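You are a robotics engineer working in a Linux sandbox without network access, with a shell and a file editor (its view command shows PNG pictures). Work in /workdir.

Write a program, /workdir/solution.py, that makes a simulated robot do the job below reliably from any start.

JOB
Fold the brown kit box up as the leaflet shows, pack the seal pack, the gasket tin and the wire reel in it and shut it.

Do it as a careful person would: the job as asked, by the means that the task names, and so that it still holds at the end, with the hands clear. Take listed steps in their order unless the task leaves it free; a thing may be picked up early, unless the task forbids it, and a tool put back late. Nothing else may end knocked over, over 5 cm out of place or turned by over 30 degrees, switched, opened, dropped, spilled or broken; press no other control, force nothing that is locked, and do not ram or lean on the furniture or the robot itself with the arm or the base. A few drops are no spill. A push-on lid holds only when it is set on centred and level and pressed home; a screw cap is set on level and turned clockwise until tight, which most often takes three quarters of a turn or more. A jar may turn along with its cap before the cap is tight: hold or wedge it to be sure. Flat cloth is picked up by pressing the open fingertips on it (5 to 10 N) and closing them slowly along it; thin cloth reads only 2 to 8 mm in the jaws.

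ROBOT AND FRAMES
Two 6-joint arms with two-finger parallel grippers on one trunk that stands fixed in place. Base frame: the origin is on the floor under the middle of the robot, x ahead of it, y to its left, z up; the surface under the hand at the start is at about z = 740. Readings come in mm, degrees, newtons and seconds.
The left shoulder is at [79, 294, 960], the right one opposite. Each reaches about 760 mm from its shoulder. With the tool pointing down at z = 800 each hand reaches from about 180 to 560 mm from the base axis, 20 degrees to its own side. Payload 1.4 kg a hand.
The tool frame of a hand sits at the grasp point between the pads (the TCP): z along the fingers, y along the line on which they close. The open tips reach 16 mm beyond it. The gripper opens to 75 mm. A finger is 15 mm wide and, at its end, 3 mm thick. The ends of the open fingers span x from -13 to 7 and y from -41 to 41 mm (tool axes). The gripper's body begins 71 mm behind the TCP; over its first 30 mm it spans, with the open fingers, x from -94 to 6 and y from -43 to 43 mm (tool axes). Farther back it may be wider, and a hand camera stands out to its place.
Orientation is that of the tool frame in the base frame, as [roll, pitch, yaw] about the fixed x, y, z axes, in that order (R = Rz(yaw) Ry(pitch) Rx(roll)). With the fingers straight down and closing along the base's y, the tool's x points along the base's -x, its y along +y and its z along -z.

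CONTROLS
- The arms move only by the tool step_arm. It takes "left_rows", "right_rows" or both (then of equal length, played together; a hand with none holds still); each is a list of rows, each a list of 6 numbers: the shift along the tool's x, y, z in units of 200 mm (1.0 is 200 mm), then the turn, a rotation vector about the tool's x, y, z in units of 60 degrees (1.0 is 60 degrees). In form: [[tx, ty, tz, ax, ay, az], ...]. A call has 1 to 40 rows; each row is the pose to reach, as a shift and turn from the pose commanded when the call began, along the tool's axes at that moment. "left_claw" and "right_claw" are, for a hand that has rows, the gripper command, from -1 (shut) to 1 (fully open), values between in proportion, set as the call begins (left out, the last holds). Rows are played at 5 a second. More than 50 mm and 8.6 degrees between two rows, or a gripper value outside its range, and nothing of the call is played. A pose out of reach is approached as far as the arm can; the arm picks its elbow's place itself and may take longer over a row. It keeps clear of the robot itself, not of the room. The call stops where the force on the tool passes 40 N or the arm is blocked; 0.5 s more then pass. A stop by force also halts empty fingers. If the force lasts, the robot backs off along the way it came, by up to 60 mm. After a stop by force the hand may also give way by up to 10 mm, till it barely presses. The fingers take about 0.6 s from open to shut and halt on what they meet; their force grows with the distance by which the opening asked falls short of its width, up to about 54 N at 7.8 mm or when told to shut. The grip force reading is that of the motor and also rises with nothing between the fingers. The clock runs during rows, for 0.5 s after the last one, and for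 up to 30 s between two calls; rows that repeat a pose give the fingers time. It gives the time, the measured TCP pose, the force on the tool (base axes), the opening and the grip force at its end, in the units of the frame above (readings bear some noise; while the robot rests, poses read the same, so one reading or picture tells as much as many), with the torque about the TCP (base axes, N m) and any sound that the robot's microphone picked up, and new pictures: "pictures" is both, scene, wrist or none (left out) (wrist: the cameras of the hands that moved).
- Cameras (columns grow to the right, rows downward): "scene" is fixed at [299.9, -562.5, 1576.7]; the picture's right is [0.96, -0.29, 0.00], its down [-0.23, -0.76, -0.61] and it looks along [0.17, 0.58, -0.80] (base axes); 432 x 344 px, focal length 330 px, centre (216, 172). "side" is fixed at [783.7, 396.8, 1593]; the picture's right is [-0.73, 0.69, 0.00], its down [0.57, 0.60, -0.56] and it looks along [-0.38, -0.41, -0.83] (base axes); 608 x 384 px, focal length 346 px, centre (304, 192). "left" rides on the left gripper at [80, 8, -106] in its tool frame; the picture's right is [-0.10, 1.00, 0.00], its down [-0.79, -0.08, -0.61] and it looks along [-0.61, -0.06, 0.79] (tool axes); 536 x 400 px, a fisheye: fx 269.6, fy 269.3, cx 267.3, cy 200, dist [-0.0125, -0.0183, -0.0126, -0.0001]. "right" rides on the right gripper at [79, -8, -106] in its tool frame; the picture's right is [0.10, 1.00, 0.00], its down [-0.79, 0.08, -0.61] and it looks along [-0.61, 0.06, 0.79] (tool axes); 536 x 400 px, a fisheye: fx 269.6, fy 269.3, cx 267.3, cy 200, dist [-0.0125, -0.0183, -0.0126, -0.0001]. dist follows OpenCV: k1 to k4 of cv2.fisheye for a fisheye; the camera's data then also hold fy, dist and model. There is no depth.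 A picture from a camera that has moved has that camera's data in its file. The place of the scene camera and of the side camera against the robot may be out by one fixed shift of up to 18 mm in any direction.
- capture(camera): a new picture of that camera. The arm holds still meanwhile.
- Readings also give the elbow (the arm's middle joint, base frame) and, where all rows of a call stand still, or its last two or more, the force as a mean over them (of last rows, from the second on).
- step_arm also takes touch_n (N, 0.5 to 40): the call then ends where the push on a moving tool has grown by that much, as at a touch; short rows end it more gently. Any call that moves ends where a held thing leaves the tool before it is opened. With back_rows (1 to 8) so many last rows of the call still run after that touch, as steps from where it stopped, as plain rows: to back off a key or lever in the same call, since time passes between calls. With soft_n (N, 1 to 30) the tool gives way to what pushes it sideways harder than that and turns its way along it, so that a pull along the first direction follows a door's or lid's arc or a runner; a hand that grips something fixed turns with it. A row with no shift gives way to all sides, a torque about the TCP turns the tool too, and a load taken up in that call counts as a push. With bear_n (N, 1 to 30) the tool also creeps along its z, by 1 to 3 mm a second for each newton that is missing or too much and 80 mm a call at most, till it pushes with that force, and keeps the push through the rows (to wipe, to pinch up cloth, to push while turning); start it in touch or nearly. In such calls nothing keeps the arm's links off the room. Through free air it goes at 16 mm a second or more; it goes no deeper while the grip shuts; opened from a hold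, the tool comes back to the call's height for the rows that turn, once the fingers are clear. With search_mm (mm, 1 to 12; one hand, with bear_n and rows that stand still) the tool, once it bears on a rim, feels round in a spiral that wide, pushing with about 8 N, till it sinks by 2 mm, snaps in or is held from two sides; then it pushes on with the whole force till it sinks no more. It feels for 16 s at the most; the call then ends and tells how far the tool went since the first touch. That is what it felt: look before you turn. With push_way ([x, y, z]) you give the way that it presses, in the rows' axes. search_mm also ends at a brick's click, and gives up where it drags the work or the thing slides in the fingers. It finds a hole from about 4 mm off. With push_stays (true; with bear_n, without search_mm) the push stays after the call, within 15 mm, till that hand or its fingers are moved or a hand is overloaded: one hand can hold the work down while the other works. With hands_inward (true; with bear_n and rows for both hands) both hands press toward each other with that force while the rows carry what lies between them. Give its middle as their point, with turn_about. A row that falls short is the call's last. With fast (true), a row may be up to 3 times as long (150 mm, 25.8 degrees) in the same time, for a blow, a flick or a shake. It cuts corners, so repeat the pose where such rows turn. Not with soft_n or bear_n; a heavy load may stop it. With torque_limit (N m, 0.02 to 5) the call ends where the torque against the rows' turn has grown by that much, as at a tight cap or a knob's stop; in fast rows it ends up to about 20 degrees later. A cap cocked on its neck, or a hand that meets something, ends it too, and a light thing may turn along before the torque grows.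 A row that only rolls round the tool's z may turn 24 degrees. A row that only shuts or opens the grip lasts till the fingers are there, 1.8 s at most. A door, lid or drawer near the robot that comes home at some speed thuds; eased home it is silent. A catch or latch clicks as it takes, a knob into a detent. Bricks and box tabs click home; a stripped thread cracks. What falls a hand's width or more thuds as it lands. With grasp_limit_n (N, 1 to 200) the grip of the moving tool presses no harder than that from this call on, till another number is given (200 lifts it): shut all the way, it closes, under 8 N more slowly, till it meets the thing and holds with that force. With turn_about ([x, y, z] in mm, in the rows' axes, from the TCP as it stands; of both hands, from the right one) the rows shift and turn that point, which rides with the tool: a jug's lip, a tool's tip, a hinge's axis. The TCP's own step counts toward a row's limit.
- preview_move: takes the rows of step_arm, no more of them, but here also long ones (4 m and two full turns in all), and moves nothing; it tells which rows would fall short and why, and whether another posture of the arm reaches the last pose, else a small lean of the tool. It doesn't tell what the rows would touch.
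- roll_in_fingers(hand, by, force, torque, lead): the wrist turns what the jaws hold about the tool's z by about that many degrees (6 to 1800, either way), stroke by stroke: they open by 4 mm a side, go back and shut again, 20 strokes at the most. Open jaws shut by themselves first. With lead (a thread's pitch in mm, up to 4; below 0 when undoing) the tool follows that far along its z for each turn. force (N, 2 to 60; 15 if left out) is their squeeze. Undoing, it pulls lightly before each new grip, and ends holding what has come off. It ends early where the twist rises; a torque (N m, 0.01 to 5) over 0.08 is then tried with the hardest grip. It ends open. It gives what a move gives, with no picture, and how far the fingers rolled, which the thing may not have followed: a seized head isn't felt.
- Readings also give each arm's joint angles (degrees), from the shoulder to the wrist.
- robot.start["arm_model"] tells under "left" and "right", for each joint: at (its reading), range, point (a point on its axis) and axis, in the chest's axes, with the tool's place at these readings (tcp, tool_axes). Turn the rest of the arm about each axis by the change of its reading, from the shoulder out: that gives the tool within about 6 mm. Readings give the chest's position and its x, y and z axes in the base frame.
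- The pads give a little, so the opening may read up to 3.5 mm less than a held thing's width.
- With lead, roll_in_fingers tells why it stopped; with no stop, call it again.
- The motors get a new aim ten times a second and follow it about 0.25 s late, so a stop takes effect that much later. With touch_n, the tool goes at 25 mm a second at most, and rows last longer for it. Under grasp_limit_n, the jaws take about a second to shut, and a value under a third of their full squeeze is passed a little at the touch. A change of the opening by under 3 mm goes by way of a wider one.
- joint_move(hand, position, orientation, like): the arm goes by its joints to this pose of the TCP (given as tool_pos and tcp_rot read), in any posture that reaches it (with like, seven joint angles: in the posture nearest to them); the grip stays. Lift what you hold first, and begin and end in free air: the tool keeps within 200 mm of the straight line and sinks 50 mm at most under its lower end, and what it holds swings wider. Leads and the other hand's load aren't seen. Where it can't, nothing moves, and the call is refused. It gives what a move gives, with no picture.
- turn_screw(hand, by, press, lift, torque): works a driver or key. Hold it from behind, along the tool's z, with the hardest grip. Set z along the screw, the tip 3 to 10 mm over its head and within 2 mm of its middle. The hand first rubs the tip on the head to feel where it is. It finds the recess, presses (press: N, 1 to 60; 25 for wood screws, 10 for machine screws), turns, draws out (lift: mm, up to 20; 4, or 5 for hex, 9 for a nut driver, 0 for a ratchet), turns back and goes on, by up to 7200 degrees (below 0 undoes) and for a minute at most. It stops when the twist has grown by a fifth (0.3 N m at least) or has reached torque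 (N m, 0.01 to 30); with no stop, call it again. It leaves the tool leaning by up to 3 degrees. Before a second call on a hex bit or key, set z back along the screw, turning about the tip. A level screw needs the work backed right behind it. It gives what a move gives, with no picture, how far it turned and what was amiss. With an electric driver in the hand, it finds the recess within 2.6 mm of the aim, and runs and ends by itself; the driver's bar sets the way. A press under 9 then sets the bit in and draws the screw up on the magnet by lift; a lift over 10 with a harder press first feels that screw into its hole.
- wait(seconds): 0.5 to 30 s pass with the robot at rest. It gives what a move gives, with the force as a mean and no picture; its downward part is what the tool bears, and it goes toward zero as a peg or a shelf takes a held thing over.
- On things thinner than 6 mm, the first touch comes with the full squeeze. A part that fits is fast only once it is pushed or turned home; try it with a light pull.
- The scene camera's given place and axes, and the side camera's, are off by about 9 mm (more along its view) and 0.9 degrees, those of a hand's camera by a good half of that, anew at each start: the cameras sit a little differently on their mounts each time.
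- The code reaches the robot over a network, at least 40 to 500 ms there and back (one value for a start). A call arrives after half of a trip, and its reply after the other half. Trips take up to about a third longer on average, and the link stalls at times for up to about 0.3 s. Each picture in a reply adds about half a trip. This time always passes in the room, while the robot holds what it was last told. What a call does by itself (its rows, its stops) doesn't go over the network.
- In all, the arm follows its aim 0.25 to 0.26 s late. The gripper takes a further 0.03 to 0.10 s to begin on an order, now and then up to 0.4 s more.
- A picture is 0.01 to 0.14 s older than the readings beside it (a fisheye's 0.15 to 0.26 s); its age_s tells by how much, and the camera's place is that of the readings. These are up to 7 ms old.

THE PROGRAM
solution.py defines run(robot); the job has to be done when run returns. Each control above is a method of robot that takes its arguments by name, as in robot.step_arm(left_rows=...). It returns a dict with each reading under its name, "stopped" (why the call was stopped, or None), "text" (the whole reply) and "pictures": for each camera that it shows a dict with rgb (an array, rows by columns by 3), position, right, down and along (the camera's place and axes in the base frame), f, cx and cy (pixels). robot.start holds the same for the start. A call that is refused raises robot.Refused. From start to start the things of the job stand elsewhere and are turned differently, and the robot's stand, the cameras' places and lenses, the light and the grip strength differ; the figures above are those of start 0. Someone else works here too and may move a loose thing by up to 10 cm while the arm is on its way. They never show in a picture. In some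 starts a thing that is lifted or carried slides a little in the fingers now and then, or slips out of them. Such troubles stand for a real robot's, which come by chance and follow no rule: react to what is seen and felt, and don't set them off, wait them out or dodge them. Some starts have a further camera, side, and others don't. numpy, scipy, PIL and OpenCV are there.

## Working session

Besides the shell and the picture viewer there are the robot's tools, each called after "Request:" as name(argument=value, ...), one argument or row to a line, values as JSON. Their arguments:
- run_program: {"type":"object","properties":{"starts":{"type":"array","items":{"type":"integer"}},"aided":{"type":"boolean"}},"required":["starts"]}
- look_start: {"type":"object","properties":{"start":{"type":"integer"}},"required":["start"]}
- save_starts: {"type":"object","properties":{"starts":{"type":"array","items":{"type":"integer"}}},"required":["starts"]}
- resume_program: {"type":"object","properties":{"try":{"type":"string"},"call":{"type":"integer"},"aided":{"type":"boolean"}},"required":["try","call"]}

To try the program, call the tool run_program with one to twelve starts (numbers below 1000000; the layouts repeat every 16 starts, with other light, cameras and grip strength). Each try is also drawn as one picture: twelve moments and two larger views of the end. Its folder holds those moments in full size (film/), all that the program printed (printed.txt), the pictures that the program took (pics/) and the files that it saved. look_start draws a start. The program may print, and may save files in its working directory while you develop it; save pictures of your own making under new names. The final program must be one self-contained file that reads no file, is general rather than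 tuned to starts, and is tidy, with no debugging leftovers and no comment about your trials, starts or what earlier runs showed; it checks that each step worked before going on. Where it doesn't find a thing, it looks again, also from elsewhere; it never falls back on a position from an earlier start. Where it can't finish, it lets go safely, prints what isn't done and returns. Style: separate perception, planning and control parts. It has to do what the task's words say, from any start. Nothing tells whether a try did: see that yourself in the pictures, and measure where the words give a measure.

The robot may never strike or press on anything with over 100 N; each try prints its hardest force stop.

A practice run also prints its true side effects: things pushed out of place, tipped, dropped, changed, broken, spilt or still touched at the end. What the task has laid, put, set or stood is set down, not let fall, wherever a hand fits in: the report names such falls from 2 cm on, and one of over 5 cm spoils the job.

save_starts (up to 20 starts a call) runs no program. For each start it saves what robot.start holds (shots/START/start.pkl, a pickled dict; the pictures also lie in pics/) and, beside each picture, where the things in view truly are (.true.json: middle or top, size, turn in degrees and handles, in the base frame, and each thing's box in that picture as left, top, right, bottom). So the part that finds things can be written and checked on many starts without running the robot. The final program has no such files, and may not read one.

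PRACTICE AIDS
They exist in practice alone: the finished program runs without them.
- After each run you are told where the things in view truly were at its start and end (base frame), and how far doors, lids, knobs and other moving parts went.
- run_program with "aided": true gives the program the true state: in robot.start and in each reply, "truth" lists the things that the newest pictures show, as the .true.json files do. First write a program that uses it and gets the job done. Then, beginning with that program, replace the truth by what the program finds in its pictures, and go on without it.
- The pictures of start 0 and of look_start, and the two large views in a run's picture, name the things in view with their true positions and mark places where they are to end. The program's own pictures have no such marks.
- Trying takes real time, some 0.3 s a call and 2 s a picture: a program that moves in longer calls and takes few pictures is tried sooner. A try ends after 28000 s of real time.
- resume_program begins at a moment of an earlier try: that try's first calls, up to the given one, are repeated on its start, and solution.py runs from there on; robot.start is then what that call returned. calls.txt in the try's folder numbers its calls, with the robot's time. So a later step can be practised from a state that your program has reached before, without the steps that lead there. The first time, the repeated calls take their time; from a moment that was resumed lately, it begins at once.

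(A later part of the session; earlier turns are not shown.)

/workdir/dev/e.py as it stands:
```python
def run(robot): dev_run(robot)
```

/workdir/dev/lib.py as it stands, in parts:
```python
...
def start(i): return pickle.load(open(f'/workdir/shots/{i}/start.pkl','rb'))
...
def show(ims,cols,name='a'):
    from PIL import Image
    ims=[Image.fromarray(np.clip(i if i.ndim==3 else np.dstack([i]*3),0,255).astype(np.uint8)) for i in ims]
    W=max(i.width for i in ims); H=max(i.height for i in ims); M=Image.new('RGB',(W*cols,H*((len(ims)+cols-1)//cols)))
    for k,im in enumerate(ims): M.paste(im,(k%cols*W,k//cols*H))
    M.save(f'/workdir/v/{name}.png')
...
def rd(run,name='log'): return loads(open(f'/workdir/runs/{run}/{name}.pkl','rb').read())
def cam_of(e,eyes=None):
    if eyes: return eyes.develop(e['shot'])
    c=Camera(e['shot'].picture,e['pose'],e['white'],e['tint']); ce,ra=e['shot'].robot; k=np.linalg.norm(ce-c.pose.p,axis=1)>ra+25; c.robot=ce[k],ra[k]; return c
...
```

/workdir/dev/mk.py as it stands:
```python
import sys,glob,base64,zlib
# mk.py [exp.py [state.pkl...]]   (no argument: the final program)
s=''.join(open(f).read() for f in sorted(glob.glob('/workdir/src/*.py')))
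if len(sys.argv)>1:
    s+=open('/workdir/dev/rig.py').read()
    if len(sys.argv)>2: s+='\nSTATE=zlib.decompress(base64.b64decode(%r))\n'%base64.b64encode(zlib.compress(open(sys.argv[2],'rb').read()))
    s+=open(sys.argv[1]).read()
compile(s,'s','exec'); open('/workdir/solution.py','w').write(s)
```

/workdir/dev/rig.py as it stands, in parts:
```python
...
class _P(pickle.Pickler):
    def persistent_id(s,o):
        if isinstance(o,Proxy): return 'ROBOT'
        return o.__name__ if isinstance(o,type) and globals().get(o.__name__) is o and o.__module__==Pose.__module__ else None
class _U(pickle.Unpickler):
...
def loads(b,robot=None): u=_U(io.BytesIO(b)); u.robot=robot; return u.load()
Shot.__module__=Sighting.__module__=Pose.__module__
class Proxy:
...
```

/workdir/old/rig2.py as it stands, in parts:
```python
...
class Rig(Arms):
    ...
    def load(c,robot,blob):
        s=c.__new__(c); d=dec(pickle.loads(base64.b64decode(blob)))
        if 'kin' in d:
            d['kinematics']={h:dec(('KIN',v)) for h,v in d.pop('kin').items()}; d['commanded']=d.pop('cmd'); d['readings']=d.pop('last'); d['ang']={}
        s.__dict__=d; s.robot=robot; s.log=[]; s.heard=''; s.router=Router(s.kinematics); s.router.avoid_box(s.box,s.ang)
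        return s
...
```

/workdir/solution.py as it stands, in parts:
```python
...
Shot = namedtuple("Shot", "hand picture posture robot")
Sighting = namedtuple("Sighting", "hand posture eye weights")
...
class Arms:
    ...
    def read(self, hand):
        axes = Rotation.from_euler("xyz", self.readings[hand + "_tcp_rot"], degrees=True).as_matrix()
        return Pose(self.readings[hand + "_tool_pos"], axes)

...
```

Request:
run_program(
  starts=[1,6,11,12],
  aided=true,
)

```text
start 1: the program ran to its end; ended at 42 s after 18 calls; force stops 0; side effects: none; picture: runs/055_start1/film.png
truly, at the start (base frame, mm): brown kit box middle [488.0, -76.0, 741.0], turned 176.0 degrees; seal pack middle [503.0, 232.0, 750.0], turned 154.0 degrees; brown kit box inside top [488.0, -78.0, 743.0], turned 176.0 degrees; gasket tin middle [624.0, 199.0, 749.0], turned 80.0 degrees; wire reel middle [545.0, -496.0, 749.0], turned -138.0 degrees; brown kit box right back ear middle [369.0, -174.0, 741.0], turned to 0.0 degrees (shut 90.0, open 0.0); brown kit box right side middle [377.0, -68.0, 741.0], turned to 0.0 degrees (shut 90.0, open 0.0); diaphragm middle [470.0, 525.0, 751.0], turned -90.0 degrees; brown kit box right lid wing middle [372.0, -279.0, 741.0], turned to 0.0 degrees (shut 90.0, open 0.0); ring nut middle [425.0, 620.0, 748.0], turned -90.0 degrees; brown kit box back wall middle [480.0, -182.0, 741.0], turned to -0.0 degrees (shut 90.0, open 0.0); brown kit box right front ear middle [385.0, 39.0, 741.0], turned to -0.0 degrees (shut 90.0, open 0.0); scrap tray middle [530.0, 385.0, 752.0], turned -90.0 degrees; brown kit box lid middle [473.0, -283.0, 741.0], turned to 0.0 degrees (shut 90.0, open 0.0); brown kit box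 front wall middle [495.0, 30.0, 741.0], turned to -0.0 degrees (shut 90.0, open 0.0); brown kit box wall top middle [497.0, 58.0, 741.0], turned to -0.0 degrees (shut 90.0, open 0.0)
truly, at the end (base frame, mm): brown kit box middle [488.0, -76.0, 741.0], turned 176.0 degrees; seal pack middle [503.0, 232.0, 750.0], turned 154.0 degrees; brown kit box inside top [488.0, -78.0, 743.0], turned 176.0 degrees; gasket tin middle [624.0, 199.0, 749.0], turned 80.0 degrees; wire reel middle [545.0, -496.0, 749.0], turned -138.0 degrees; brown kit box lid flap middle [466.0, -379.0, 741.0], turned to 0.0 degrees (shut 90.0, open 0.0); brown kit box left lid wing middle [573.0, -293.0, 741.0], turned to 0.0 degrees (shut 90.0, open 0.0); brown kit box lid middle [473.0, -283.0, 741.0], turned to 0.0 degrees (shut 90.0, open 0.0); scrap tray middle [530.0, 385.0, 752.0], turned -90.0 degrees; brown kit box inner wall middle [499.0, 85.0, 741.0], turned to 0.0 degrees (shut 90.0, open 0.0); brown kit box right front ear middle [385.0, 39.0, 741.0], turned to -0.0 degrees (shut 90.0, open 0.0); brown kit box right lid wing middle [372.0, -279.0, 741.0], turned to 0.0 degrees (shut 90.0, open 0.0); brown kit box wall top middle [497.0, 58.0, 741.0], turned to -0.0 degrees (shut 90.0, open 0.0); brown kit box front wall middle [495.0, 30.0, 741.0], turned to -0.0 degrees (shut 90.0, open 0.0); brown kit box left back ear middle [591.0, -190.0, 741.0], turned to 0.0 degrees (shut 90.0, open 0.0); brown kit box back wall middle [480.0, -182.0, 741.0], turned to -0.0 degrees (shut 90.0, open 0.0)
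truly, parts that move: brown kit box right back ear turns from 90 (shut) to 0 (open) degrees: 0 at the start, 0 to 0 on the way, 0 at the end; brown kit box right side turns from 90 (shut) to 0 (open) degrees: 0 at the start, 0 to 0 on the way, 0 at the end; brown kit box right lid wing turns from 90 (shut) to 0 (open) degrees: 0 at the start, 0 to 0 on the way, 0 at the end; brown kit box back wall turns from 90 (shut) to 0 (open) degrees: -0 at the start, -0 to -0 on the way, -0 at the end; brown kit box right front ear turns from 90 (shut) to 0 (open) degrees: -0 at the start, -0 to -0 on the way, -0 at the end; brown kit box lid turns from 90 (shut) to 0 (open) degrees: 0 at the start, 0 to 0 on the way, 0 at the end; brown kit box front wall turns from 90 (shut) to 0 (open) degrees: -0 at the start, -0 to -0 on the way, -0 at the end; brown kit box wall top turns from 90 (shut) to 0 (open) degrees: -0 at the start, -0 to -0 on the way, -0 at the end
reached 1

start 6: the program ran to its end; ended at 36 s after 18 calls; force stops 0; side effects: none; picture: runs/055_start6/film.png
truly, at the start (base frame, mm): brown kit box middle [422.0, -48.0, 741.0], turned -167.0 degrees; seal pack middle [295.0, 268.0, 750.0], turned -109.0 degrees; brown kit box inside top [423.0, -50.0, 743.0], turned -167.0 degrees; gasket tin middle [499.0, 295.0, 749.0], turned 12.0 degrees; wire reel middle [388.0, -380.0, 749.0], turned 29.0 degrees; brown kit box right back ear middle [339.0, -177.0, 741.0], turned to 0.0 degrees (shut 90.0, open 0.0); brown kit box inner wall middle [385.0, 109.0, 741.0], turned to 0.0 degrees (shut 90.0, open 0.0); brown kit box wall top middle [391.0, 82.0, 741.0], turned to -0.0 degrees (shut 90.0, open 0.0); brown kit box right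 lid wing middle [373.0, -276.0, 741.0], turned to 0.0 degrees (shut 90.0, open 0.0); brown kit box back wall middle [447.0, -151.0, 741.0], turned to -0.0 degrees (shut 90.0, open 0.0); brown kit box right side middle [314.0, -74.0, 741.0], turned to 0.0 degrees (shut 90.0, open 0.0); brown kit box front wall middle [398.0, 55.0, 741.0], turned to -0.0 degrees (shut 90.0, open 0.0); brown kit box lid middle [471.0, -250.0, 741.0], turned to 0.0 degrees (shut 90.0, open 0.0); brown kit box right front ear middle [289.0, 31.0, 741.0], turned to -0.0 degrees (shut 90.0, open 0.0); brown kit box left front ear middle [505.0, 82.0, 741.0], turned to -0.0 degrees (shut 90.0, open 0.0); brown kit box left back ear middle [555.0, -125.0, 741.0], turned to 0.0 degrees (shut 90.0, open 0.0)
truly, at the end (base frame, mm): brown kit box middle [422.0, -48.0, 741.0], turned -167.0 degrees; seal pack middle [295.0, 268.0, 750.0], turned -109.0 degrees; brown kit box inside top [423.0, -50.0, 743.0], turned -167.0 degrees; gasket tin middle [499.0, 295.0, 749.0], turned 12.0 degrees; wire reel middle [388.0, -380.0, 749.0], turned 29.0 degrees; brown kit box right lid wing middle [373.0, -276.0, 741.0], turned to 0.0 degrees (shut 90.0, open 0.0); brown kit box lid flap middle [493.0, -343.0, 741.0], turned to 0.0 degrees (shut 90.0, open 0.0); brown kit box lid middle [471.0, -250.0, 741.0], turned to 0.0 degrees (shut 90.0, open 0.0); brown kit box right back ear middle [339.0, -177.0, 741.0], turned to 0.0 degrees (shut 90.0, open 0.0); brown kit box inner wall middle [385.0, 109.0, 741.0], turned to 0.0 degrees (shut 90.0, open 0.0); brown kit box wall top middle [391.0, 82.0, 741.0], turned to -0.0 degrees (shut 90.0, open 0.0); brown kit box back wall middle [447.0, -151.0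, 741.0], turned to -0.0 degrees (shut 90.0, open 0.0); scrap tray middle [430.0, 435.0, 752.0], turned -90.0 degrees; brown kit box left lid wing middle [570.0, -229.0, 741.0], turned to 0.0 degrees (shut 90.0, open 0.0); brown kit box front wall middle [398.0, 55.0, 741.0], turned to -0.0 degrees (shut 90.0, open 0.0); brown kit box left front ear middle [505.0, 82.0, 741.0], turned to -0.0 degrees (shut 90.0, open 0.0)
truly, parts that move: brown kit box right back ear turns from 90 (shut) to 0 (open) degrees: 0 at the start, 0 to 0 on the way, 0 at the end; brown kit box inner wall turns from 90 (shut) to 0 (open) degrees: 0 at the start, 0 to 0 on the way, 0 at the end; brown kit box wall top turns from 90 (shut) to 0 (open) degrees: -0 at the start, -0 to -0 on the way, -0 at the end; brown kit box right lid wing turns from 90 (shut) to 0 (open) degrees: 0 at the start, 0 to 0 on the way, 0 at the end; brown kit box back wall turns from 90 (shut) to 0 (open) degrees: -0 at the start, -0 to -0 on the way, -0 at the end; brown kit box right side turns from 90 (shut) to 0 (open) degrees: 0 at the start, 0 to 0 on the way, 0 at the end; brown kit box front wall turns from 90 (shut) to 0 (open) degrees: -0 at the start, -0 to -0 on the way, -0 at the end; brown kit box lid turns from 90 (shut) to 0 (open) degrees: 0 at the start, 0 to 0 on the way, 0 at the end
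reached 1

start 11: the program ran to its end; ended at 37 s after 18 calls; force stops 0; side effects: none; picture: runs/055_start11/film.png
truly, at the start (base frame, mm): brown kit box middle [325.0, -53.0, 741.0], turned -160.0 degrees; seal pack middle [272.0, 235.0, 750.0], turned 14.0 degrees; brown kit box inside top [325.0, -54.0, 743.0], turned -160.0 degrees; gasket tin middle [443.0, 264.0, 749.0], turned -27.0 degrees; wire reel middle [350.0, -468.0, 749.0], turned 81.0 degrees; brown kit box wall top middle [278.0, 73.0, 741.0], turned to -0.0 degrees (shut 90.0, open 0.0); brown kit box front wall middle [288.0, 47.0, 741.0], turned to -0.0 degrees (shut 90.0, open 0.0); brown kit box inner wall middle [269.0, 99.0, 741.0], turned to 0.0 degrees (shut 90.0, open 0.0); brown kit box left front ear middle [392.0, 86.0, 741.0], turned to -0.0 degrees (shut 90.0, open 0.0); brown kit box left side middle [429.0, -15.0, 741.0], turned to 0.0 degrees (shut 90.0, open 0.0); brown kit box right front ear middle [183.0, 10.0, 741.0], turned to -0.0 degrees (shut 90.0, open 0.0); brown kit box right back ear middle [257.0, -190.0, 741.0], turned to 0.0 degrees (shut 90.0, open 0.0); brown kit box back wall middle [361.0, -153.0, 741.0], turned to -0.0 degrees (shut 90.0, open 0.0); brown kit box right side middle [220.0, -91.0, 741.0], turned to 0.0 degrees (shut 90.0, open 0.0); brown kit box right lid wing middle [302.0, -285.0, 741.0], turned to 0.0 degrees (shut 90.0, open 0.0); brown kit box lid middle [396.0, -247.0, 741.0], turned to 0.0 degrees (shut 90.0, open 0.0)
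truly, at the end (base frame, mm): brown kit box middle [325.0, -53.0, 741.0], turned -160.0 degrees; seal pack middle [272.0, 235.0, 750.0], turned 14.0 degrees; brown kit box inside top [325.0, -54.0, 743.0], turned -160.0 degrees; gasket tin middle [443.0, 264.0, 749.0], turned -27.0 degrees; wire reel middle [350.0, -468.0, 749.0], turned 81.0 degrees; brown kit box lid flap middle [429.0, -338.0, 741.0], turned to 0.0 degrees (shut 90.0, open 0.0); brown kit box right lid wing middle [302.0, -285.0, 741.0], turned to 0.0 degrees (shut 90.0, open 0.0); scrap tray middle [380.0, 385.0, 752.0], turned -90.0 degrees; brown kit box left front ear middle [392.0, 86.0, 741.0], turned to -0.0 degrees (shut 90.0, open 0.0); brown kit box lid middle [396.0, -247.0, 741.0], turned to 0.0 degrees (shut 90.0, open 0.0); brown kit box inner wall middle [269.0, 99.0, 741.0], turned to 0.0 degrees (shut 90.0, open 0.0); brown kit box wall top middle [278.0, 73.0, 741.0], turned to -0.0 degrees (shut 90.0, open 0.0); brown kit box front wall middle [288.0, 47.0, 741.0], turned to -0.0 degrees (shut 90.0, open 0.0); brown kit box right back ear middle [257.0, -190.0, 741.0], turned to 0.0 degrees (shut 90.0, open 0.0); brown kit box left lid wing middle [491.0, -216.0, 741.0], turned to 0.0 degrees (shut 90.0, open 0.0); brown kit box left side middle [429.0, -15.0, 741.0], turned to 0.0 degrees (shut 90.0, open 0.0)
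truly, parts that move: brown kit box wall top turns from 90 (shut) to 0 (open) degrees: -0 at the start, -0 to -0 on the way, -0 at the end; brown kit box front wall turns from 90 (shut) to 0 (open) degrees: -0 at the start, -0 to -0 on the way, -0 at the end; brown kit box inner wall turns from 90 (shut) to 0 (open) degrees: 0 at the start, 0 to 0 on the way, 0 at the end; brown kit box left front ear turns from 90 (shut) to 0 (open) degrees: -0 at the start, -0 to -0 on the way, -0 at the end; brown kit box left side turns from 90 (shut) to 0 (open) degrees: 0 at the start, 0 to 0 on the way, 0 at the end; brown kit box right front ear turns from 90 (shut) to 0 (open) degrees: -0 at the start, -0 to -0 on the way, -0 at the end; brown kit box right back ear turns from 90 (shut) to 0 (open) degrees: 0 at the start, 0 to 0 on the way, 0 at the end; brown kit box back wall turns from 90 (shut) to 0 (open) degrees: -0 at the start, -0 to -0 on the way, -0 at the end
reached 1

start 12: the program ran to its end; ended at 42 s after 18 calls; force stops 0; side effects: none; picture: runs/055_start12/film.png
truly, at the start (base frame, mm): brown kit box middle [424.0, 27.0, 741.0], turned -175.0 degrees; seal pack middle [353.0, 302.0, 750.0], turned 137.0 degrees; brown kit box inside top [425.0, 25.0, 743.0], turned -175.0 degrees; gasket tin middle [560.0, 323.0, 749.0], turned 17.0 degrees; wire reel middle [328.0, -395.0, 749.0], turned -145.0 degrees; brown kit box right back ear middle [322.0, -88.0, 741.0], turned to 0.0 degrees (shut 90.0, open 0.0); brown kit box right side middle [314.0, 18.0, 741.0], turned to 0.0 degrees (shut 90.0, open 0.0); diaphragm middle [370.0, 575.0, 751.0], turned -90.0 degrees; brown kit box right lid wing middle [341.0, -191.0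, 741.0], turned to 0.0 degrees (shut 90.0, open 0.0); scrap tray middle [430.0, 435.0, 752.0], turned -90.0 degrees; brown kit box back wall middle [433.0, -79.0, 741.0], turned to -0.0 degrees (shut 90.0, open 0.0); ring nut middle [325.0, 670.0, 748.0], turned -90.0 degrees; brown kit box right front ear middle [305.0, 125.0, 741.0], turned to -0.0 degrees (shut 90.0, open 0.0); brown kit box lid middle [441.0, -180.0, 741.0], turned to 0.0 degrees (shut 90.0, open 0.0); brown kit box front wall middle [416.0, 133.0, 741.0], turned to -0.0 degrees (shut 90.0, open 0.0); torn diaphragm middle [500.0, 575.0, 751.0], turned -90.0 degrees
truly, at the end (base frame, mm): brown kit box middle [424.0, 27.0, 741.0], turned -175.0 degrees; seal pack middle [353.0, 302.0, 750.0], turned 137.0 degrees; brown kit box inside top [425.0, 25.0, 743.0], turned -175.0 degrees; gasket tin middle [560.0, 323.0, 749.0], turned 17.0 degrees; wire reel middle [328.0, -395.0, 749.0], turned -145.0 degrees; brown kit box inner wall middle [411.0, 188.0, 741.0], turned to 0.0 degrees (shut 90.0, open 0.0); brown kit box wall top middle [413.0, 161.0, 741.0], turned to -0.0 degrees (shut 90.0, open 0.0); brown kit box lid flap middle [449.0, -276.0, 741.0], turned to 0.0 degrees (shut 90.0, open 0.0); brown kit box front wall middle [416.0, 133.0, 741.0], turned to -0.0 degrees (shut 90.0, open 0.0); brown kit box right lid wing middle [341.0, -191.0, 741.0], turned to 0.0 degrees (shut 90.0, open 0.0); brown kit box right front ear middle [305.0, 125.0, 741.0], turned to -0.0 degrees (shut 90.0, open 0.0); scrap tray middle [430.0, 435.0, 752.0], turned -90.0 degrees; brown kit box left front ear middle [526.0, 143.0, 741.0], turned to -0.0 degrees (shut 90.0, open 0.0); brown kit box lid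 middle [441.0, -180.0, 741.0], turned to 0.0 degrees (shut 90.0, open 0.0); brown kit box right side middle [314.0, 18.0, 741.0], turned to 0.0 degrees (shut 90.0, open 0.0); brown kit box right back ear middle [322.0, -88.0, 741.0], turned to 0.0 degrees (shut 90.0, open 0.0)
truly, parts that move: brown kit box right back ear turns from 90 (shut) to 0 (open) degrees: 0 at the start, 0 to 0 on the way, 0 at the end; brown kit box right side turns from 90 (shut) to 0 (open) degrees: 0 at the start, 0 to 0 on the way, 0 at the end; brown kit box right lid wing turns from 90 (shut) to 0 (open) degrees: 0 at the start, 0 to 0 on the way, 0 at the end; brown kit box back wall turns from 90 (shut) to 0 (open) degrees: -0 at the start, -0 to -0 on the way, -0 at the end; brown kit box right front ear turns from 90 (shut) to 0 (open) degrees: -0 at the start, -0 to -0 on the way, -0 at the end; brown kit box lid turns from 90 (shut) to 0 (open) degrees: 0 at the start, 0 to 0 on the way, 0 at the end; brown kit box front wall turns from 90 (shut) to 0 (open) degrees: -0 at the start, -0 to -0 on the way, -0 at the end; brown kit box inner wall turns from 90 (shut) to 0 (open) degrees: 0 at the start, 0 to 0 on the way, 0 at the end
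reached 1
```

```bash
cd /workdir; tail -n 22 runs/055_start1/dev.txt; head -9 runs/055_start{6,11,12}/dev.txt | cut -c1-150
```

```text
== 0 find the blank and the items call 0 real 0
calib [6] misfit 0.62
[12] n2 seal pack [499. 222.] true [503. 232. 750.]
[15] n2 gasket tin [618. 189.] true [624. 199. 749.]
[18] n2 wire reel [ 526. -508.] true [ 545. -496.  749.]
Traceback (most recent call last):
  File "solution.py", line 2049, in dev_run
    open(f'state_{k}.pkl','wb').write(dumps((job,k,r.calls,r.truth))); say(f'== {k} {name} call {r.calls} real {time.time()-t0:.0f}'); step()
                                      ~~~~~^^^^^^^^^^^^^^^^^^^^^^^^^
  File "solution.py", line 1980, in dumps
    def dumps(o): b=io.BytesIO(); _P(b).dump(o); return b.getvalue()
                                  ~~~~~~~~~~^^^
_pickle.PicklingError: Can't pickle <function blueness at 0x7fce0623e480>: import of module '<run_path>' failed

== end 1 call 18 clock 41 real 83
==> runs/055_start6/dev.txt <==
== 0 find the blank and the items call 0 real 0
calib [6] misfit 0.80
[12] n2 seal pack [285. 274.] true [295. 268. 750.]
[15] n2 gasket tin [488. 306.] true [499. 295. 749.]
[18] n2 wire reel [ 386. -377.] true [ 388. -380.  749.]
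Traceback (most recent call last):
  File "solution.py", line 2049, in dev_run
    open(f'state_{k}.pkl','wb').write(dumps((job,k,r.calls,r.truth))); say(f'== {k} {name} call {r.calls} real {time.time()-t0:.0f}'); step()
                                      ~~~~~^^^^^^^^^^^^^^^^^^^^^^^^^

==> runs/055_start11/dev.txt <==
== 0 find the blank and the items call 0 real 0
calib [6] misfit 0.50
[12] n2 seal pack [277. 229.] true [272. 235. 750.]
[15] n2 gasket tin [449. 259.] true [443. 264. 749.]
[18] n2 wire reel [ 333. -474.] true [ 350. -468.  749.]
Traceback (most recent call last):
  File "solution.py", line 2049, in dev_run
    open(f'state_{k}.pkl','wb').write(dumps((job,k,r.calls,r.truth))); say(f'== {k} {name} call {r.calls} real {time.time()-t0:.0f}'); step()
                                      ~~~~~^^^^^^^^^^^^^^^^^^^^^^^^^

==> runs/055_start12/dev.txt <==
== 0 find the blank and the items call 0 real 0
calib [6] misfit 0.80
[12] n2 seal pack [350. 299.] true [353. 302. 750.]
[15] n2 gasket tin [556. 321.] true [560. 323. 749.]
[18] n2 wire reel [ 314. -403.] true [ 328. -395.  749.]
Traceback (most recent call last):
  File "solution.py", line 2049, in dev_run
    open(f'state_{k}.pkl','wb').write(dumps((job,k,r.calls,r.truth))); say(f'== {k} {name} call {r.calls} real {time.time()-t0:.0f}'); step()
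                                      ~~~~~^^^^^^^^^^^^^^^^^^^^^^^^^
```

```bash
cd /workdir; wc -l src/* | tail -20; python3 - <<'E'
s=open('/workdir/dev/rig.py').read()
s=s.replace("return o.__name__ if isinstance(o,type) and globals()","return o.__name__ if isinstance(o,(type,type(vec))) and globals()")
s=s.replace("Shot.__module__=Sighting.__module__=","Item.__module__=Shot.__module__=Sighting.__module__=")
open('/workdir/dev/rig.py','w').write(s)
E
python3 dev/mk.py dev/e.py; cat > /tmp/t.py <<'E'
import runpy,pickle
g=runpy.run_path('/workdir/solution.py'); G=g['run'].__globals__
class R: start=pickle.load(open('/workdir/shots/12/start.pkl','rb')); Refused=Exception
E
cat > /tmp/t.py <<'E'
import pickle
G={'__name__':'<run_path>'}; exec(open('/workdir/solution.py').read(),G)
class R: start=pickle.load(open('/workdir/shots/12/start.pkl','rb')); Refused=Exception
j=G['Job'](G['Proxy'](R)); j.scene.places={it:G['Pose']() for it in G['ITEMS']}; j.scene.box=G['Box']({}); b=G['dumps'](j); j=G['loads'](b,R); print(len(b),j.scene.places[G['ITEMS'][0]])
E
python3 /tmp/t.py
```

```text
  211 src/10_geometry.py
  129 src/20_box.py
  158 src/30_camera.py
  136 src/33_fit.py
   44 src/36_calibrate.py
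  155 src/38_items.py
  132 src/40_plan.py
   48 src/50_views.py
  141 src/52_folds.py
   90 src/55_handling.py
  128 src/60_arms.py
   57 src/65_eyes.py
   76 src/67_scene.py
  257 src/70_folder.py
   68 src/75_packer.py
  132 src/80_job.py
 1962 total
11139 <<run_path>.Pose object at 0x7f6bc8e615b0>
```

Request:
run_program(
  starts=[1,11,12],
  aided=true,
)

```text
start 1: the program ran to its end; ended at 930 s after 386 calls; force stops 0; side effects: none; picture: runs/056_start1/film.png
truly, at the start (base frame, mm): brown kit box middle [488.0, -76.0, 741.0], turned 176.0 degrees; seal pack middle [503.0, 232.0, 750.0], turned 154.0 degrees; brown kit box inside top [488.0, -78.0, 743.0], turned 176.0 degrees; gasket tin middle [624.0, 199.0, 749.0], turned 80.0 degrees; wire reel middle [545.0, -496.0, 749.0], turned -138.0 degrees; brown kit box right back ear middle [369.0, -174.0, 741.0], turned to 0.0 degrees (shut 90.0, open 0.0); brown kit box right side middle [377.0, -68.0, 741.0], turned to 0.0 degrees (shut 90.0, open 0.0); diaphragm middle [470.0, 525.0, 751.0], turned -90.0 degrees; brown kit box right lid wing middle [372.0, -279.0, 741.0], turned to 0.0 degrees (shut 90.0, open 0.0); ring nut middle [425.0, 620.0, 748.0], turned -90.0 degrees; brown kit box back wall middle [480.0, -182.0, 741.0], turned to -0.0 degrees (shut 90.0, open 0.0); brown kit box right front ear middle [385.0, 39.0, 741.0], turned to -0.0 degrees (shut 90.0, open 0.0); scrap tray middle [530.0, 385.0, 752.0], turned -90.0 degrees; brown kit box lid middle [473.0, -283.0, 741.0], turned to 0.0 degrees (shut 90.0, open 0.0); brown kit box front wall middle [495.0, 30.0, 741.0], turned to -0.0 degrees (shut 90.0, open 0.0); brown kit box wall top middle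 [497.0, 58.0, 741.0], turned to -0.0 degrees (shut 90.0, open 0.0)
truly, at the end (base frame, mm): brown kit box middle [459.0, 119.0, 741.0], turned -167.0 degrees; seal pack middle [413.0, 337.0, 750.0], turned 154.0 degrees; brown kit box inside top [460.0, 117.0, 743.0], turned -167.0 degrees; gasket tin middle [623.0, 280.0, 749.0], turned 83.0 degrees; wire reel middle [545.0, -496.0, 749.0], turned -138.0 degrees; brown kit box wall top middle [441.0, 195.0, 791.0], turned to 79.8 degrees (shut 90.0, open 0.0); brown kit box front wall middle [440.0, 199.0, 766.0], turned to 89.5 degrees (shut 90.0, open 0.0); brown kit box inner wall middle [442.0, 192.0, 768.0], turned to 99.2 degrees (shut 90.0, open 0.0); brown kit box left front ear middle [497.0, 209.0, 767.0], turned to 89.6 degrees (shut 90.0, open 0.0); brown kit box right front ear middle [385.0, 182.0, 766.0], turned to 89.6 degrees (shut 90.0, open 0.0); scrap tray middle [527.0, 385.0, 752.0], turned -91.0 degrees; brown kit box lid flap middle [522.0, -143.0, 836.0], turned to 52.9 degrees (shut 90.0, open 0.0); brown kit box right lid wing middle [423.0, -87.0, 799.0], turned to 88.1 degrees (shut 90.0, open 0.0); diaphragm middle [470.0, 525.0, 751.0], turned -90.0 degrees; brown kit box left side middle [544.0, 139.0, 766.0], turned to 88.7 degrees (shut 90.0, open 0.0); brown kit box right side middle [375.0, 99.0, 766.0], turned to 89.3 degrees (shut 90.0, open 0.0)
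truly, parts that move: brown kit box right back ear turns from 90 (shut) to 0 (open) degrees: 0 at the start, -0.3 to 154.4 on the way, 87.9 at the end; brown kit box right side turns from 90 (shut) to 0 (open) degrees: 0 at the start, 0 to 134.3 on the way, 89.3 at the end; brown kit box right lid wing turns from 90 (shut) to 0 (open) degrees: 0 at the start, 0 to 152.2 on the way, 88.1 at the end; brown kit box back wall turns from 90 (shut) to 0 (open) degrees: -0 at the start, -3.6 to 66.7 on the way, 9.9 at the end; brown kit box right front ear turns from 90 (shut) to 0 (open) degrees: -0 at the start, -0.3 to 147.4 on the way, 89.6 at the end; brown kit box lid turns from 90 (shut) to 0 (open) degrees: 0 at the start, 0 to 86.5 on the way, 22.6 at the end; brown kit box front wall turns from 90 (shut) to 0 (open) degrees: -0 at the start, -2.8 to 94.2 on the way, 89.5 at the end; brown kit box wall top turns from 90 (shut) to 0 (open) degrees: -0 at the start, -0 to 81.3 on the way, 79.8 at the end
reached 11

start 11: the program ran to its end; ended at 490 s after 218 calls; force stops 0; side effects: none; picture: runs/056_start11/film.png
truly, at the start (base frame, mm): brown kit box middle [325.0, -53.0, 741.0], turned -160.0 degrees; seal pack middle [272.0, 235.0, 750.0], turned 14.0 degrees; brown kit box inside top [325.0, -54.0, 743.0], turned -160.0 degrees; gasket tin middle [443.0, 264.0, 749.0], turned -27.0 degrees; wire reel middle [350.0, -468.0, 749.0], turned 81.0 degrees; brown kit box wall top middle [278.0, 73.0, 741.0], turned to -0.0 degrees (shut 90.0, open 0.0); brown kit box front wall middle [288.0, 47.0, 741.0], turned to -0.0 degrees (shut 90.0, open 0.0); brown kit box inner wall middle [269.0, 99.0, 741.0], turned to 0.0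 degrees (shut 90.0, open 0.0); brown kit box left front ear middle [392.0, 86.0, 741.0], turned to -0.0 degrees (shut 90.0, open 0.0); brown kit box left side middle [429.0, -15.0, 741.0], turned to 0.0 degrees (shut 90.0, open 0.0); brown kit box right front ear middle [183.0, 10.0, 741.0], turned to -0.0 degrees (shut 90.0, open 0.0); brown kit box right back ear middle [257.0, -190.0, 741.0], turned to 0.0 degrees (shut 90.0, open 0.0); brown kit box back wall middle [361.0, -153.0, 741.0], turned to -0.0 degrees (shut 90.0, open 0.0); brown kit box right side middle [220.0, -91.0, 741.0], turned to 0.0 degrees (shut 90.0, open 0.0); brown kit box right lid wing middle [302.0, -285.0, 741.0], turned to 0.0 degrees (shut 90.0, open 0.0); brown kit box lid middle [396.0, -247.0, 741.0], turned to 0.0 degrees (shut 90.0, open 0.0)
truly, at the end (base frame, mm): brown kit box middle [417.0, 23.0, 742.0], turned -179.0 degrees; seal pack middle [260.0, 309.0, 750.0], turned 103.0 degrees; brown kit box inside top [417.0, 22.0, 743.0], turned -179.0 degrees; gasket tin middle [478.0, 313.0, 749.0], turned -27.0 degrees; wire reel middle [350.0, -468.0, 749.0], turned 81.0 degrees; brown kit box lid flap middle [424.0, -272.0, 792.0], turned to 17.7 degrees (shut 90.0, open 0.0); brown kit box right front ear middle [323.0, 129.0, 766.0], turned to -0.8 degrees (shut 90.0, open 0.0); brown kit box lid middle [422.0, -181.0, 761.0], turned to 15.0 degrees (shut 90.0, open 0.0); brown kit box right lid wing middle [321.0, -187.0, 762.0], turned to 0.1 degrees (shut 90.0, open 0.0); brown kit box wall top middle [414.0, 157.0, 742.0], turned to 0.4 degrees (shut 90.0, open 0.0); brown kit box inner wall middle [414.0, 185.0, 742.0], turned to 0.0 degrees (shut 90.0, open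 0.0); brown kit box front wall middle [415.0, 130.0, 742.0], turned to -0.0 degrees (shut 90.0, open 0.0); brown kit box left front ear middle [508.0, 133.0, 765.0], turned to -0.5 degrees (shut 90.0, open 0.0); brown kit box right back ear middle [328.0, -84.0, 766.0], turned to -0.7 degrees (shut 90.0, open 0.0); brown kit box right side middle [326.0, 21.0, 766.0], turned to 79.4 degrees (shut 90.0, open 0.0); brown kit box left lid wing middle [523.0, -182.0, 762.0], turned to 0.1 degrees (shut 90.0, open 0.0)
truly, parts that move: brown kit box wall top turns from 90 (shut) to 0 (open) degrees: -0 at the start, -0 to 0.5 on the way, 0.4 at the end; brown kit box front wall turns from 90 (shut) to 0 (open) degrees: -0 at the start, -0.1 to 2.7 on the way, -0 at the end; brown kit box inner wall turns from 90 (shut) to 0 (open) degrees: 0 at the start, 0 to 0 on the way, 0 at the end; brown kit box left front ear turns from 90 (shut) to 0 (open) degrees: -0 at the start, -0.6 to 0.5 on the way, -0.5 at the end; brown kit box left side turns from 90 (shut) to 0 (open) degrees: 0 at the start, 0 to 134.4 on the way, 75.9 at the end; brown kit box right front ear turns from 90 (shut) to 0 (open) degrees: -0 at the start, -0.8 to 1.3 on the way, -0.8 at the end; brown kit box right back ear turns from 90 (shut) to 0 (open) degrees: 0 at the start, -0.7 to 0.5 on the way, -0.7 at the end; brown kit box back wall turns from 90 (shut) to 0 (open) degrees: -0 at the start, -0 to 12.9 on the way, -0 at the end
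reached 4

start 12: the program ran to its end; ended at 914 s after 370 calls; force stops 0; side effects: seal pack was let fall 3 cm into its place; picture: runs/056_start12/film.png
truly, at the start (base frame, mm): brown kit box middle [424.0, 27.0, 741.0], turned -175.0 degrees; seal pack middle [353.0, 302.0, 750.0], turned 137.0 degrees; brown kit box inside top [425.0, 25.0, 743.0], turned -175.0 degrees; gasket tin middle [560.0, 323.0, 749.0], turned 17.0 degrees; wire reel middle [328.0, -395.0, 749.0], turned -145.0 degrees; brown kit box right back ear middle [322.0, -88.0, 741.0], turned to 0.0 degrees (shut 90.0, open 0.0); brown kit box right side middle [314.0, 18.0, 741.0], turned to 0.0 degrees (shut 90.0, open 0.0); diaphragm middle [370.0, 575.0, 751.0], turned -90.0 degrees; brown kit box right lid wing middle [341.0, -191.0, 741.0], turned to 0.0 degrees (shut 90.0, open 0.0); scrap tray middle [430.0, 435.0, 752.0], turned -90.0 degrees; brown kit box back wall middle [433.0, -79.0, 741.0], turned to -0.0 degrees (shut 90.0, open 0.0); ring nut middle [325.0, 670.0, 748.0], turned -90.0 degrees; brown kit box right front ear middle [305.0, 125.0, 741.0], turned to -0.0 degrees (shut 90.0, open 0.0); brown kit box lid middle [441.0, -180.0, 741.0], turned to 0.0 degrees (shut 90.0, open 0.0); brown kit box front wall middle [416.0, 133.0, 741.0], turned to -0.0 degrees (shut 90.0, open 0.0); torn diaphragm middle [500.0, 575.0, 751.0], turned -90.0 degrees
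truly, at the end (base frame, mm): brown kit box middle [425.0, 112.0, 741.0], turned -178.0 degrees; seal pack middle [476.0, 86.0, 753.0], turned 3.0 degrees; brown kit box inside top [425.0, 110.0, 743.0], turned -178.0 degrees; gasket tin middle [560.0, 323.0, 749.0], turned 17.0 degrees; wire reel middle [328.0, -395.0, 749.0], turned -145.0 degrees; brown kit box left back ear middle [487.0, 35.0, 767.0], turned to 88.4 degrees (shut 90.0, open 0.0); brown kit box lid flap middle [436.0, -156.0, 839.0], turned to 52.9 degrees (shut 90.0, open 0.0); brown kit box left side middle [512.0, 115.0, 766.0], turned to 88.5 degrees (shut 90.0, open 0.0); brown kit box wall top middle [421.0, 190.0, 791.0], turned to 75.6 degrees (shut 90.0, open 0.0); brown kit box left front ear middle [479.0, 192.0, 767.0], turned to 89.6 degrees (shut 90.0, open 0.0); brown kit box back wall middle [429.0, 6.0, 744.0], turned to 6.2 degrees (shut 90.0, open 0.0); brown kit box right back ear middle [368.0, 30.0, 767.0], turned to 87.9 degrees (shut 90.0, open 0.0); brown kit box inner wall middle [421.0, 186.0, 768.0], turned to 103.3 degrees (shut 90.0, open 0.0); brown kit box left lid wing middle [518.0, -76.0, 801.0], turned to 80.7 degrees (shut 90.0, open 0.0); brown kit box front wall middle [421.0, 193.0, 766.0], turned to 89.6 degrees (shut 90.0, open 0.0); brown kit box right side middle [338.0, 108.0, 766.0], turned to 88.5 degrees (shut 90.0, open 0.0)
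truly, parts that move: brown kit box right back ear turns from 90 (shut) to 0 (open) degrees: 0 at the start, -0.4 to 154.7 on the way, 87.9 at the end; brown kit box right side turns from 90 (shut) to 0 (open) degrees: 0 at the start, 0 to 134.3 on the way, 88.5 at the end; brown kit box right lid wing turns from 90 (shut) to 0 (open) degrees: 0 at the start, 0 to 152.1 on the way, 88.3 at the end; brown kit box back wall turns from 90 (shut) to 0 (open) degrees: -0 at the start, -2.8 to 63 on the way, 6.2 at the end; brown kit box right front ear turns from 90 (shut) to 0 (open) degrees: -0 at the start, -0.4 to 147.7 on the way, 89.6 at the end; brown kit box lid turns from 90 (shut) to 0 (open) degrees: 0 at the start, 0 to 82.3 on the way, 22.2 at the end; brown kit box front wall turns from 90 (shut) to 0 (open) degrees: -0 at the start, -0.1 to 94.5 on the way, 89.6 at the end; brown kit box inner wall turns from 90 (shut) to 0 (open) degrees: 0 at the start, 0 to 109.1 on the way, 103.3 at the end
reached 11
```

```bash
cd /workdir; cut -c1-190 runs/056_start1/dev.txt; cut -c1-190 runs/056_start11/dev.txt
```

```text
== 0 find the blank and the items call 0 real 0
calib [6] misfit 0.56
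[12] n2 seal pack [499. 223.] true [503. 232. 750.]
[15] n2 gasket tin [615. 192.] true [624. 199. 749.]
[18] n2 wire reel [ 527. -509.] true [ 545. -496.  749.]
== 1 make room call 18 real 84
[31] n2 seal pack [405. 333.] true [413. 337. 750.]
[44] n2 gasket tin [619. 268.] true [623. 280. 749.]
== 2 lay the blank ready call 44 real 189
[51] t122 n2 q0.88 at 458,-13,-0.1 err -11.0,-11.9,-1.1 
[58] t140 n2 q0.88 at 456,-7,0.4 err -10.6,-11.5,-1.6 
calib [6, 10] misfit 0.96
== 3 crease the sides call 73 real 307
[86] t194 n2 q0.88 at 459,-4,0.9 err -8.3,-8.8,-1.1 BW=1/-0 LID=11/12 FL=1/1
[117] t278 n2 q0.88 at 459,20,-0.6 err -7.9,-8.6,-0.6 LID=10/11 FL=16/16 nS=24/24 fS=20/20
== 4 raise the sides call 117 real 539
[134] t318 n2 q0.88 at 458,20,-0.3 err -7.6,-9.0,-1.3 fS=77/79
[154] t360 n2 q0.88 at 456,20,-0.4 err -8.7,-9.4,-1.4 nS=79/79
== 5 fold the ears in call 154 real 690
[167] t394 n2 q0.89 at 457,20,-0.6 err -8.0,-10.4,-1.6 fS=75/79 fFE=89/87
[180] t426 n2 q0.87 at 457,22,-2.0 err -8.5,-9.9,-1.0 nS=81/79 nFE=80/86
[193] t464 n2 q0.83 at 455,21,-2.7 err -8.0,-10.2,-0.7 nFE=80/86 fS=74/79 fBE=88/87
[206] t499 n2 q0.89 at 454,19,-0.8 err -7.8,-9.4,-0.8 nS=79/80 nFE=80/86 nBE=91/87 fS=75/79
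== 6 raise the front wall call 206 real 976
[219] t531 n2 q0.90 at 453,18,-0.7 err -7.8,-9.6,-0.7 FW=8/7 nFE=80/85 nBE=91/87 fS=75/79
[236] t567 n2 q0.90 at 453,18,-0.6 err -7.9,-9.6,-0.6 FW=52/52 WT=22/38 IW=20/2 nFE=80/86 nBE=91/87 fS=76/79
== 7 lock the inner wall call 236 real 1106
  # 246 ['heard: click, click']
[252] t604 n2 q0.84 at 453,19,-0.9 err -5.9,-8.9,-0.9 FW=87/90 WT=68/80 IW=103/99 nS=88/90 nFE=82/90 nBE=91/84 fS=90/89 fFE=85/90
== 8 raise the back wall call 252 real 1181
[265] t636 n2 q0.72 at 453,38,1.0 err -5.6,-8.2,-1.0 WT=68/80 BW=30/30 LID=18/23 FL=26/-3 nFE=82/90 fFE=85/90
== 9 fold the wings call 265 real 1241
[279] t671 n2 q0.66 at 454,54,1.9 err -5.3,-9.8,-1.1 WT=68/80 BW=26/nan LID=10/17 FL=26/-3 nFE=82/90 nW=85/87 fFE=85/90
[293] t706 n2 q0.70 at 452,69,2.5 err -5.7,-9.3,-0.5 WT=68/80 IW=103/99 BW=8/nan LID=16/19 FL=26/-4 nFE=82/90 fFE=85/90 fW=7/79
  MISHAP ('the pinch missed',) ['pinch:1550', 'fold_wing:1694', 'achieve:1857', 'fold_wings:1929']
[304] t734 n2 q0.72 at 450,89,2.4 err -4.8,-8.3,-0.6 WT=67/80 IW=103/99 BW=14/nan LID=8/18 FL=25/-4 nFE=82/90 fFE=85/90 fW=76/79
  # 310 ['stopped in row 2 (right hand): the held thing left the tool; the commanded pose is now the measured one']
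  MISHAP ('stopped in row 2 (right hand): the held thing left the tool; the commanded pose is now the measured one',) ['play:1372', 'follow:1313', 'set_wing:1707', 'fold_wings:1932']
[316] t762 n2 q0.68 at 454,87,3.2 err -3.9,-8.2,-0.8 WT=67/80 IW=103/99 BW=19/nan LID=10/23 FL=25/-3 nFE=82/90 fFE=85/90 fW=78/80
[330] t806 n2 q0.67 at 454,111,12.2 err -3.7,-8.9,-0.8 WT=67/80 IW=103/99 BW=17/10 LID=8/21 FL=25/-1 nFE=82/90 nW=91/88 fFE=85/90
== 10 fold the flap call 330 real 1565
[341] t831 n2 q0.77 at 455,111,11.9 err -4.4,-8.4,-1.1 WT=67/80 IW=103/99 BW=5/nan LID=23/23 FL=49/53 nFE=82/90 fFE=84/90 fW=77/80
== 11 pack the items call 341 real 1615
  MISHAP ('the item is not in the hand',) ['check_hold:1817', 'move:1786', 'handle:1870', 'pack:1944']
[350] n2 seal pack [412. 331.] true [413. 337. 750.]
  MISHAP ('the item is not in the hand',) ['check_hold:1817', 'move:1786', 'handle:1870', 'pack:1944']
[359] n2 seal pack [413. 330.] true [413. 337. 750.]
  MISHAP ('the item is not in the hand',) ['check_hold:1817', 'move:1786', 'handle:1870', 'pack:1944']
[368] n2 seal pack [413. 331.] true [413. 337. 750.]
  MISHAP ('the item is not in the hand',) ['check_hold:1817', 'move:1786', 'handle:1870', 'pack:1944']
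[377] n2 seal pack [412. 331.] true [413. 337. 750.]
  MISHAP ('the item is not in the hand',) ['check_hold:1817', 'move:1786', 'handle:1870', 'pack:1944']
[386] n2 seal pack [413. 331.] true [413. 337. 750.]
('FAILED', Failed('the seal pack could not be moved'))
== end 11 call 386 clock 929 real 1769
== 0 find the blank and the items call 0 real 0
calib [6] misfit 0.51
[12] n2 seal pack [276. 230.] true [272. 235. 750.]
[15] n2 gasket tin [448. 259.] true [443. 264. 749.]
[18] n2 wire reel [ 333. -473.] true [ 350. -468.  749.]
== 1 make room call 18 real 78
[32] n2 seal pack [266. 305.] true [260. 309. 750.]
[45] n2 gasket tin [485. 306.] true [478. 313. 749.]
== 2 lay the blank ready call 45 real 168
[52] t112 n2 q0.89 at 380,-9,4.9 err -0.6,-4.0,-2.1 
[59] t131 n2 q0.89 at 389,-1,2.2 err -0.1,-4.3,-1.8 
calib [6, 10] misfit 0.87
== 3 crease the sides call 74 real 293
[87] t187 n2 q0.89 at 387,0,3.1 err -2.2,-3.6,-0.9 BW=0/-0 LID=3/3 FL=0/1
[100] t216 n2 q0.89 at 387,1,3.1 err -2.3,-3.3,-0.9 BW=1/-0 LID=10/11 FL=1/1
[131] t296 n2 q0.88 at 382,16,1.9 err -1.6,-2.5,-1.1 LID=10/10 FL=18/18 nS=23/20 fS=19/20
== 4 raise the sides call 131 real 573
[148] t331 n2 q0.87 at 382,16,1.9 err -2.1,-4.1,-1.1 fS=79/78
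[167] t372 n2 q0.84 at 382,16,1.9 err -1.4,-3.4,-1.1 nS=23/74
[190] t416 n2 q0.87 at 380,15,1.9 err -2.7,-3.6,-1.1 nS=79/80
[197] t435 n2 q0.80 at 411,19,0.6 err -2.3,-3.7,-1.4 
[204] t453 n2 q0.82 at 413,19,0.3 err -1.7,-3.8,-0.7 
[211] t471 n2 q0.82 at 415,19,0.2 err -2.1,-4.0,-0.8 
[218] t490 n2 q0.84 at 415,19,0.2 err -2.2,-3.7,-0.8 
('FAILED', Failed('it did not work in 4 tries'))
== end 4 call 218 clock 490 real 920
```

```bash
cd /workdir; cut -c1-190 runs/056_start12/dev.txt
```

```text
== 0 find the blank and the items call 0 real 0
calib [6] misfit 0.73
[12] n2 seal pack [350. 299.] true [353. 302. 750.]
[15] n2 gasket tin [556. 322.] true [560. 323. 749.]
[18] n2 wire reel [ 315. -403.] true [ 328. -395.  749.]
== 1 make room call 18 real 82
== 2 lay the blank ready call 18 real 82
[25] t63 n2 q0.90 at 421,21,2.8 err -5.8,-0.9,-1.2 
[32] t83 n2 q0.89 at 423,15,1.9 err -6.1,-0.8,-1.1 
calib [6, 10] misfit 0.79
== 3 crease the sides call 47 real 205
[60] t145 n2 q0.92 at 420,17,2.6 err -8.6,-0.3,-0.4 BW=1/-0 LID=9/10 FL=1/1
[91] t233 n2 q0.90 at 419,34,1.5 err -9.6,-0.6,-0.5 LID=11/12 FL=18/18 nS=24/22 fS=21/21
== 4 raise the sides call 91 real 451
[108] t271 n2 q0.91 at 419,34,1.6 err -8.7,-0.6,-0.4 fS=78/79
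[129] t317 n2 q0.88 at 419,34,1.5 err -9.3,-0.9,-0.5 nS=80/79
== 5 fold the ears in call 129 real 604
[142] t351 n2 q0.89 at 419,35,1.7 err -9.4,-0.1,-0.3 fS=79/80 fFE=85/86
[155] t384 n2 q0.92 at 419,37,-0.0 err -8.5,-0.6,-0.0 nS=78/80 nFE=78/86
[168] t422 n2 q0.92 at 419,37,-0.3 err -9.2,-0.3,-0.3 nFE=78/86 fS=79/80 fBE=88/89
[181] t459 n2 q0.93 at 418,35,0.3 err -8.5,-0.7,-0.7 nS=78/80 nFE=78/86 nBE=3/88
  MISHAP ('the pinch missed',) ['pinch:1550', 'fold_ear:1630', 'achieve:1857', 'fold_ears:1910']
[191] t482 n2 q0.91 at 418,35,0.3 err -8.7,-0.8,-0.7 nS=78/80 nFE=78/86 nBE=91/88
== 6 raise the front wall call 191 real 933
[204] t512 n2 q0.92 at 418,35,0.2 err -9.1,-1.2,-0.8 FW=7/6 nFE=78/86
[221] t549 n2 q0.92 at 418,35,0.3 err -9.4,-1.4,-0.7 FW=53/54 WT=23/34 IW=16/2 nFE=78/86
== 7 lock the inner wall call 221 real 1069
[237] t586 n2 q0.85 at 420,34,-0.1 err -7.2,-0.9,-0.1 FW=88/90 WT=68/73 IW=102/106 nS=85/88 nFE=86/90 fS=90/88 fFE=85/90
== 8 raise the back wall call 237 real 1141
[250] t619 n2 q0.79 at 419,54,0.6 err -7.0,-0.5,-0.4 WT=68/74 BW=28/28 LID=22/23 FL=-0/-2 nFE=86/90 fFE=85/90
== 9 fold the wings call 250 real 1209
[264] t655 n2 q0.85 at 417,68,0.7 err -7.0,-0.9,-0.3 WT=68/75 BW=22/nan LID=21/20 nFE=86/90 nW=82/87 fFE=85/90
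[278] t692 n2 q0.87 at 414,82,0.2 err -8.1,-1.2,0.2 WT=68/76 BW=15/nan LID=19/20 nS=85/88 nFE=86/90 nW=83/87 fFE=85/90 fW=80/81
  # 283 ['stopped in row 2 (right hand): the held thing left the tool; the commanded pose is now the measured one']
  MISHAP ('stopped in row 2 (right hand): the held thing left the tool; the commanded pose is now the measured one',) ['play:1372', 'follow:1313', 'set_wing:1707', 'fold_wings:1932']
[289] t716 n2 q0.87 at 408,84,-6.0 err -7.7,-1.3,-0.0 WT=68/76 BW=19/19 LID=23/24 nS=85/88 nFE=86/90 nW=83/87 fFE=85/90 fW=81/81
[303] t756 n2 q0.85 at 416,111,2.0 err -8.2,-0.7,-1.0 WT=67/76 BW=15/17 LID=25/23 nFE=86/90 nW=87/88 fFE=85/90
== 10 fold the flap call 303 real 1470
[314] t780 n2 q0.86 at 418,110,1.8 err -6.7,-1.5,-0.2 WT=67/76 BW=5/nan LID=23/22 FL=50/53 nFE=85/90 fFE=85/90
== 11 pack the items call 314 real 1517
  MISHAP ('the item is not in the hand',) ['check_hold:1817', 'move:1789', 'handle:1870', 'pack:1944']
[324] n2 seal pack [334. 297.] true [341. 297. 750.]
[341] n4 seal pack [467. 115.] true [476.  86. 753.]
  MISHAP ('the item is not in the hand',) ['check_hold:1817', 'move:1786', 'handle:1870', 'pack:1944']
[352] n2 seal pack [468.  84.] true [476.  86. 753.]
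  MISHAP ('the item is not in the hand',) ['check_hold:1817', 'move:1786', 'handle:1870', 'pack:1944']
[361] n2 seal pack [468.  84.] true [476.  86. 753.]
  MISHAP ('the item is not in the hand',) ['check_hold:1817', 'move:1786', 'handle:1870', 'pack:1944']
[370] n2 seal pack [468.  84.] true [476.  86. 753.]
('FAILED', Failed('the seal pack could not be moved'))
== end 11 call 370 clock 913 real 1729
```

```bash
cd /workdir; sed -n '342,349p' runs/056_start1/calls.txt | cut -c1-260; echo; sed -n '222,235p' runs/056_start12/calls.txt | cut -c1-200; ls runs/056_start1/pics | tail -12; cat > /tmp/t.py <<'E'
exec(open('/workdir/dev/lib.py').read())
L=rd('056_start1'); L2=rd('056_start12')
ims=[cam_of(e).rgb for e in L if 343<=e['call']<=346][:1]+[cam_of(e).rgb for e in L2 if 314<e['call']<=350][:8]
print([(e['call'],e['shot'].hand) for e in L2 if 314<e['call']<=350])
for e in L:
    if 342<=e['call']<=356: print(e['call'],e['tool'].p,e['tool'].R[:,2]*100,e['tool'].R[:,0]*100)
show([cv2.resize(i,None,fx=.7,fy=.7) for i in ims],3)
E
python3 /tmp/t.py
```

```text
342 835.6 s step_arm
343 835.8 s capture
344 838.4 s step_arm
345 844.1 s step_arm
346 845.7 s step_arm
347 847.6 s step_arm
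348 851.4 s step_arm
349 851.5 s capture

222 554.1 s step_arm
223 557.6 s step_arm
224 560.2 s step_arm
225 563.6 s step_arm
226 567.5 s step_arm
227 569.1 s step_arm
228 570.6 s step_arm
229 573.0 s step_arm
230 574.9 s step_arm
231 576.9 s step_arm
232 578.6 s step_arm
233 579.8 s step_arm
234 583.0 s step_arm
235 586.4 s step_arm
421_left.json
421_left.png
427_left.json
427_left.png
428_right.json
428_right.png
430_left.json
430_left.png
436_left.json
436_left.png
437_right.json
437_right.png
[(316, 'left'), (323, 'left'), (324, 'right'), (326, 'left'), (337, 'left'), (338, 'right'), (340, 'left'), (341, 'right'), (343, 'left'), (345, 'left')]
343 [424.9 319.6 841.8] [ 10.3 -13.  -98.6] [-88.5  44.1 -15. ]
349 [408.9 318.  868.3] [ 23.9 -12.2 -96.3] [ -1.5  99.2 -12.9]
350 [ 357.3 -260.2  928.5] [ 21.9  -2.  -97.6] [-97.5  -3.  -21.8]
352 [432.1 315.6 842. ] [ 10.  -13.1 -98.6] [-87.7  45.6 -15. ]
```

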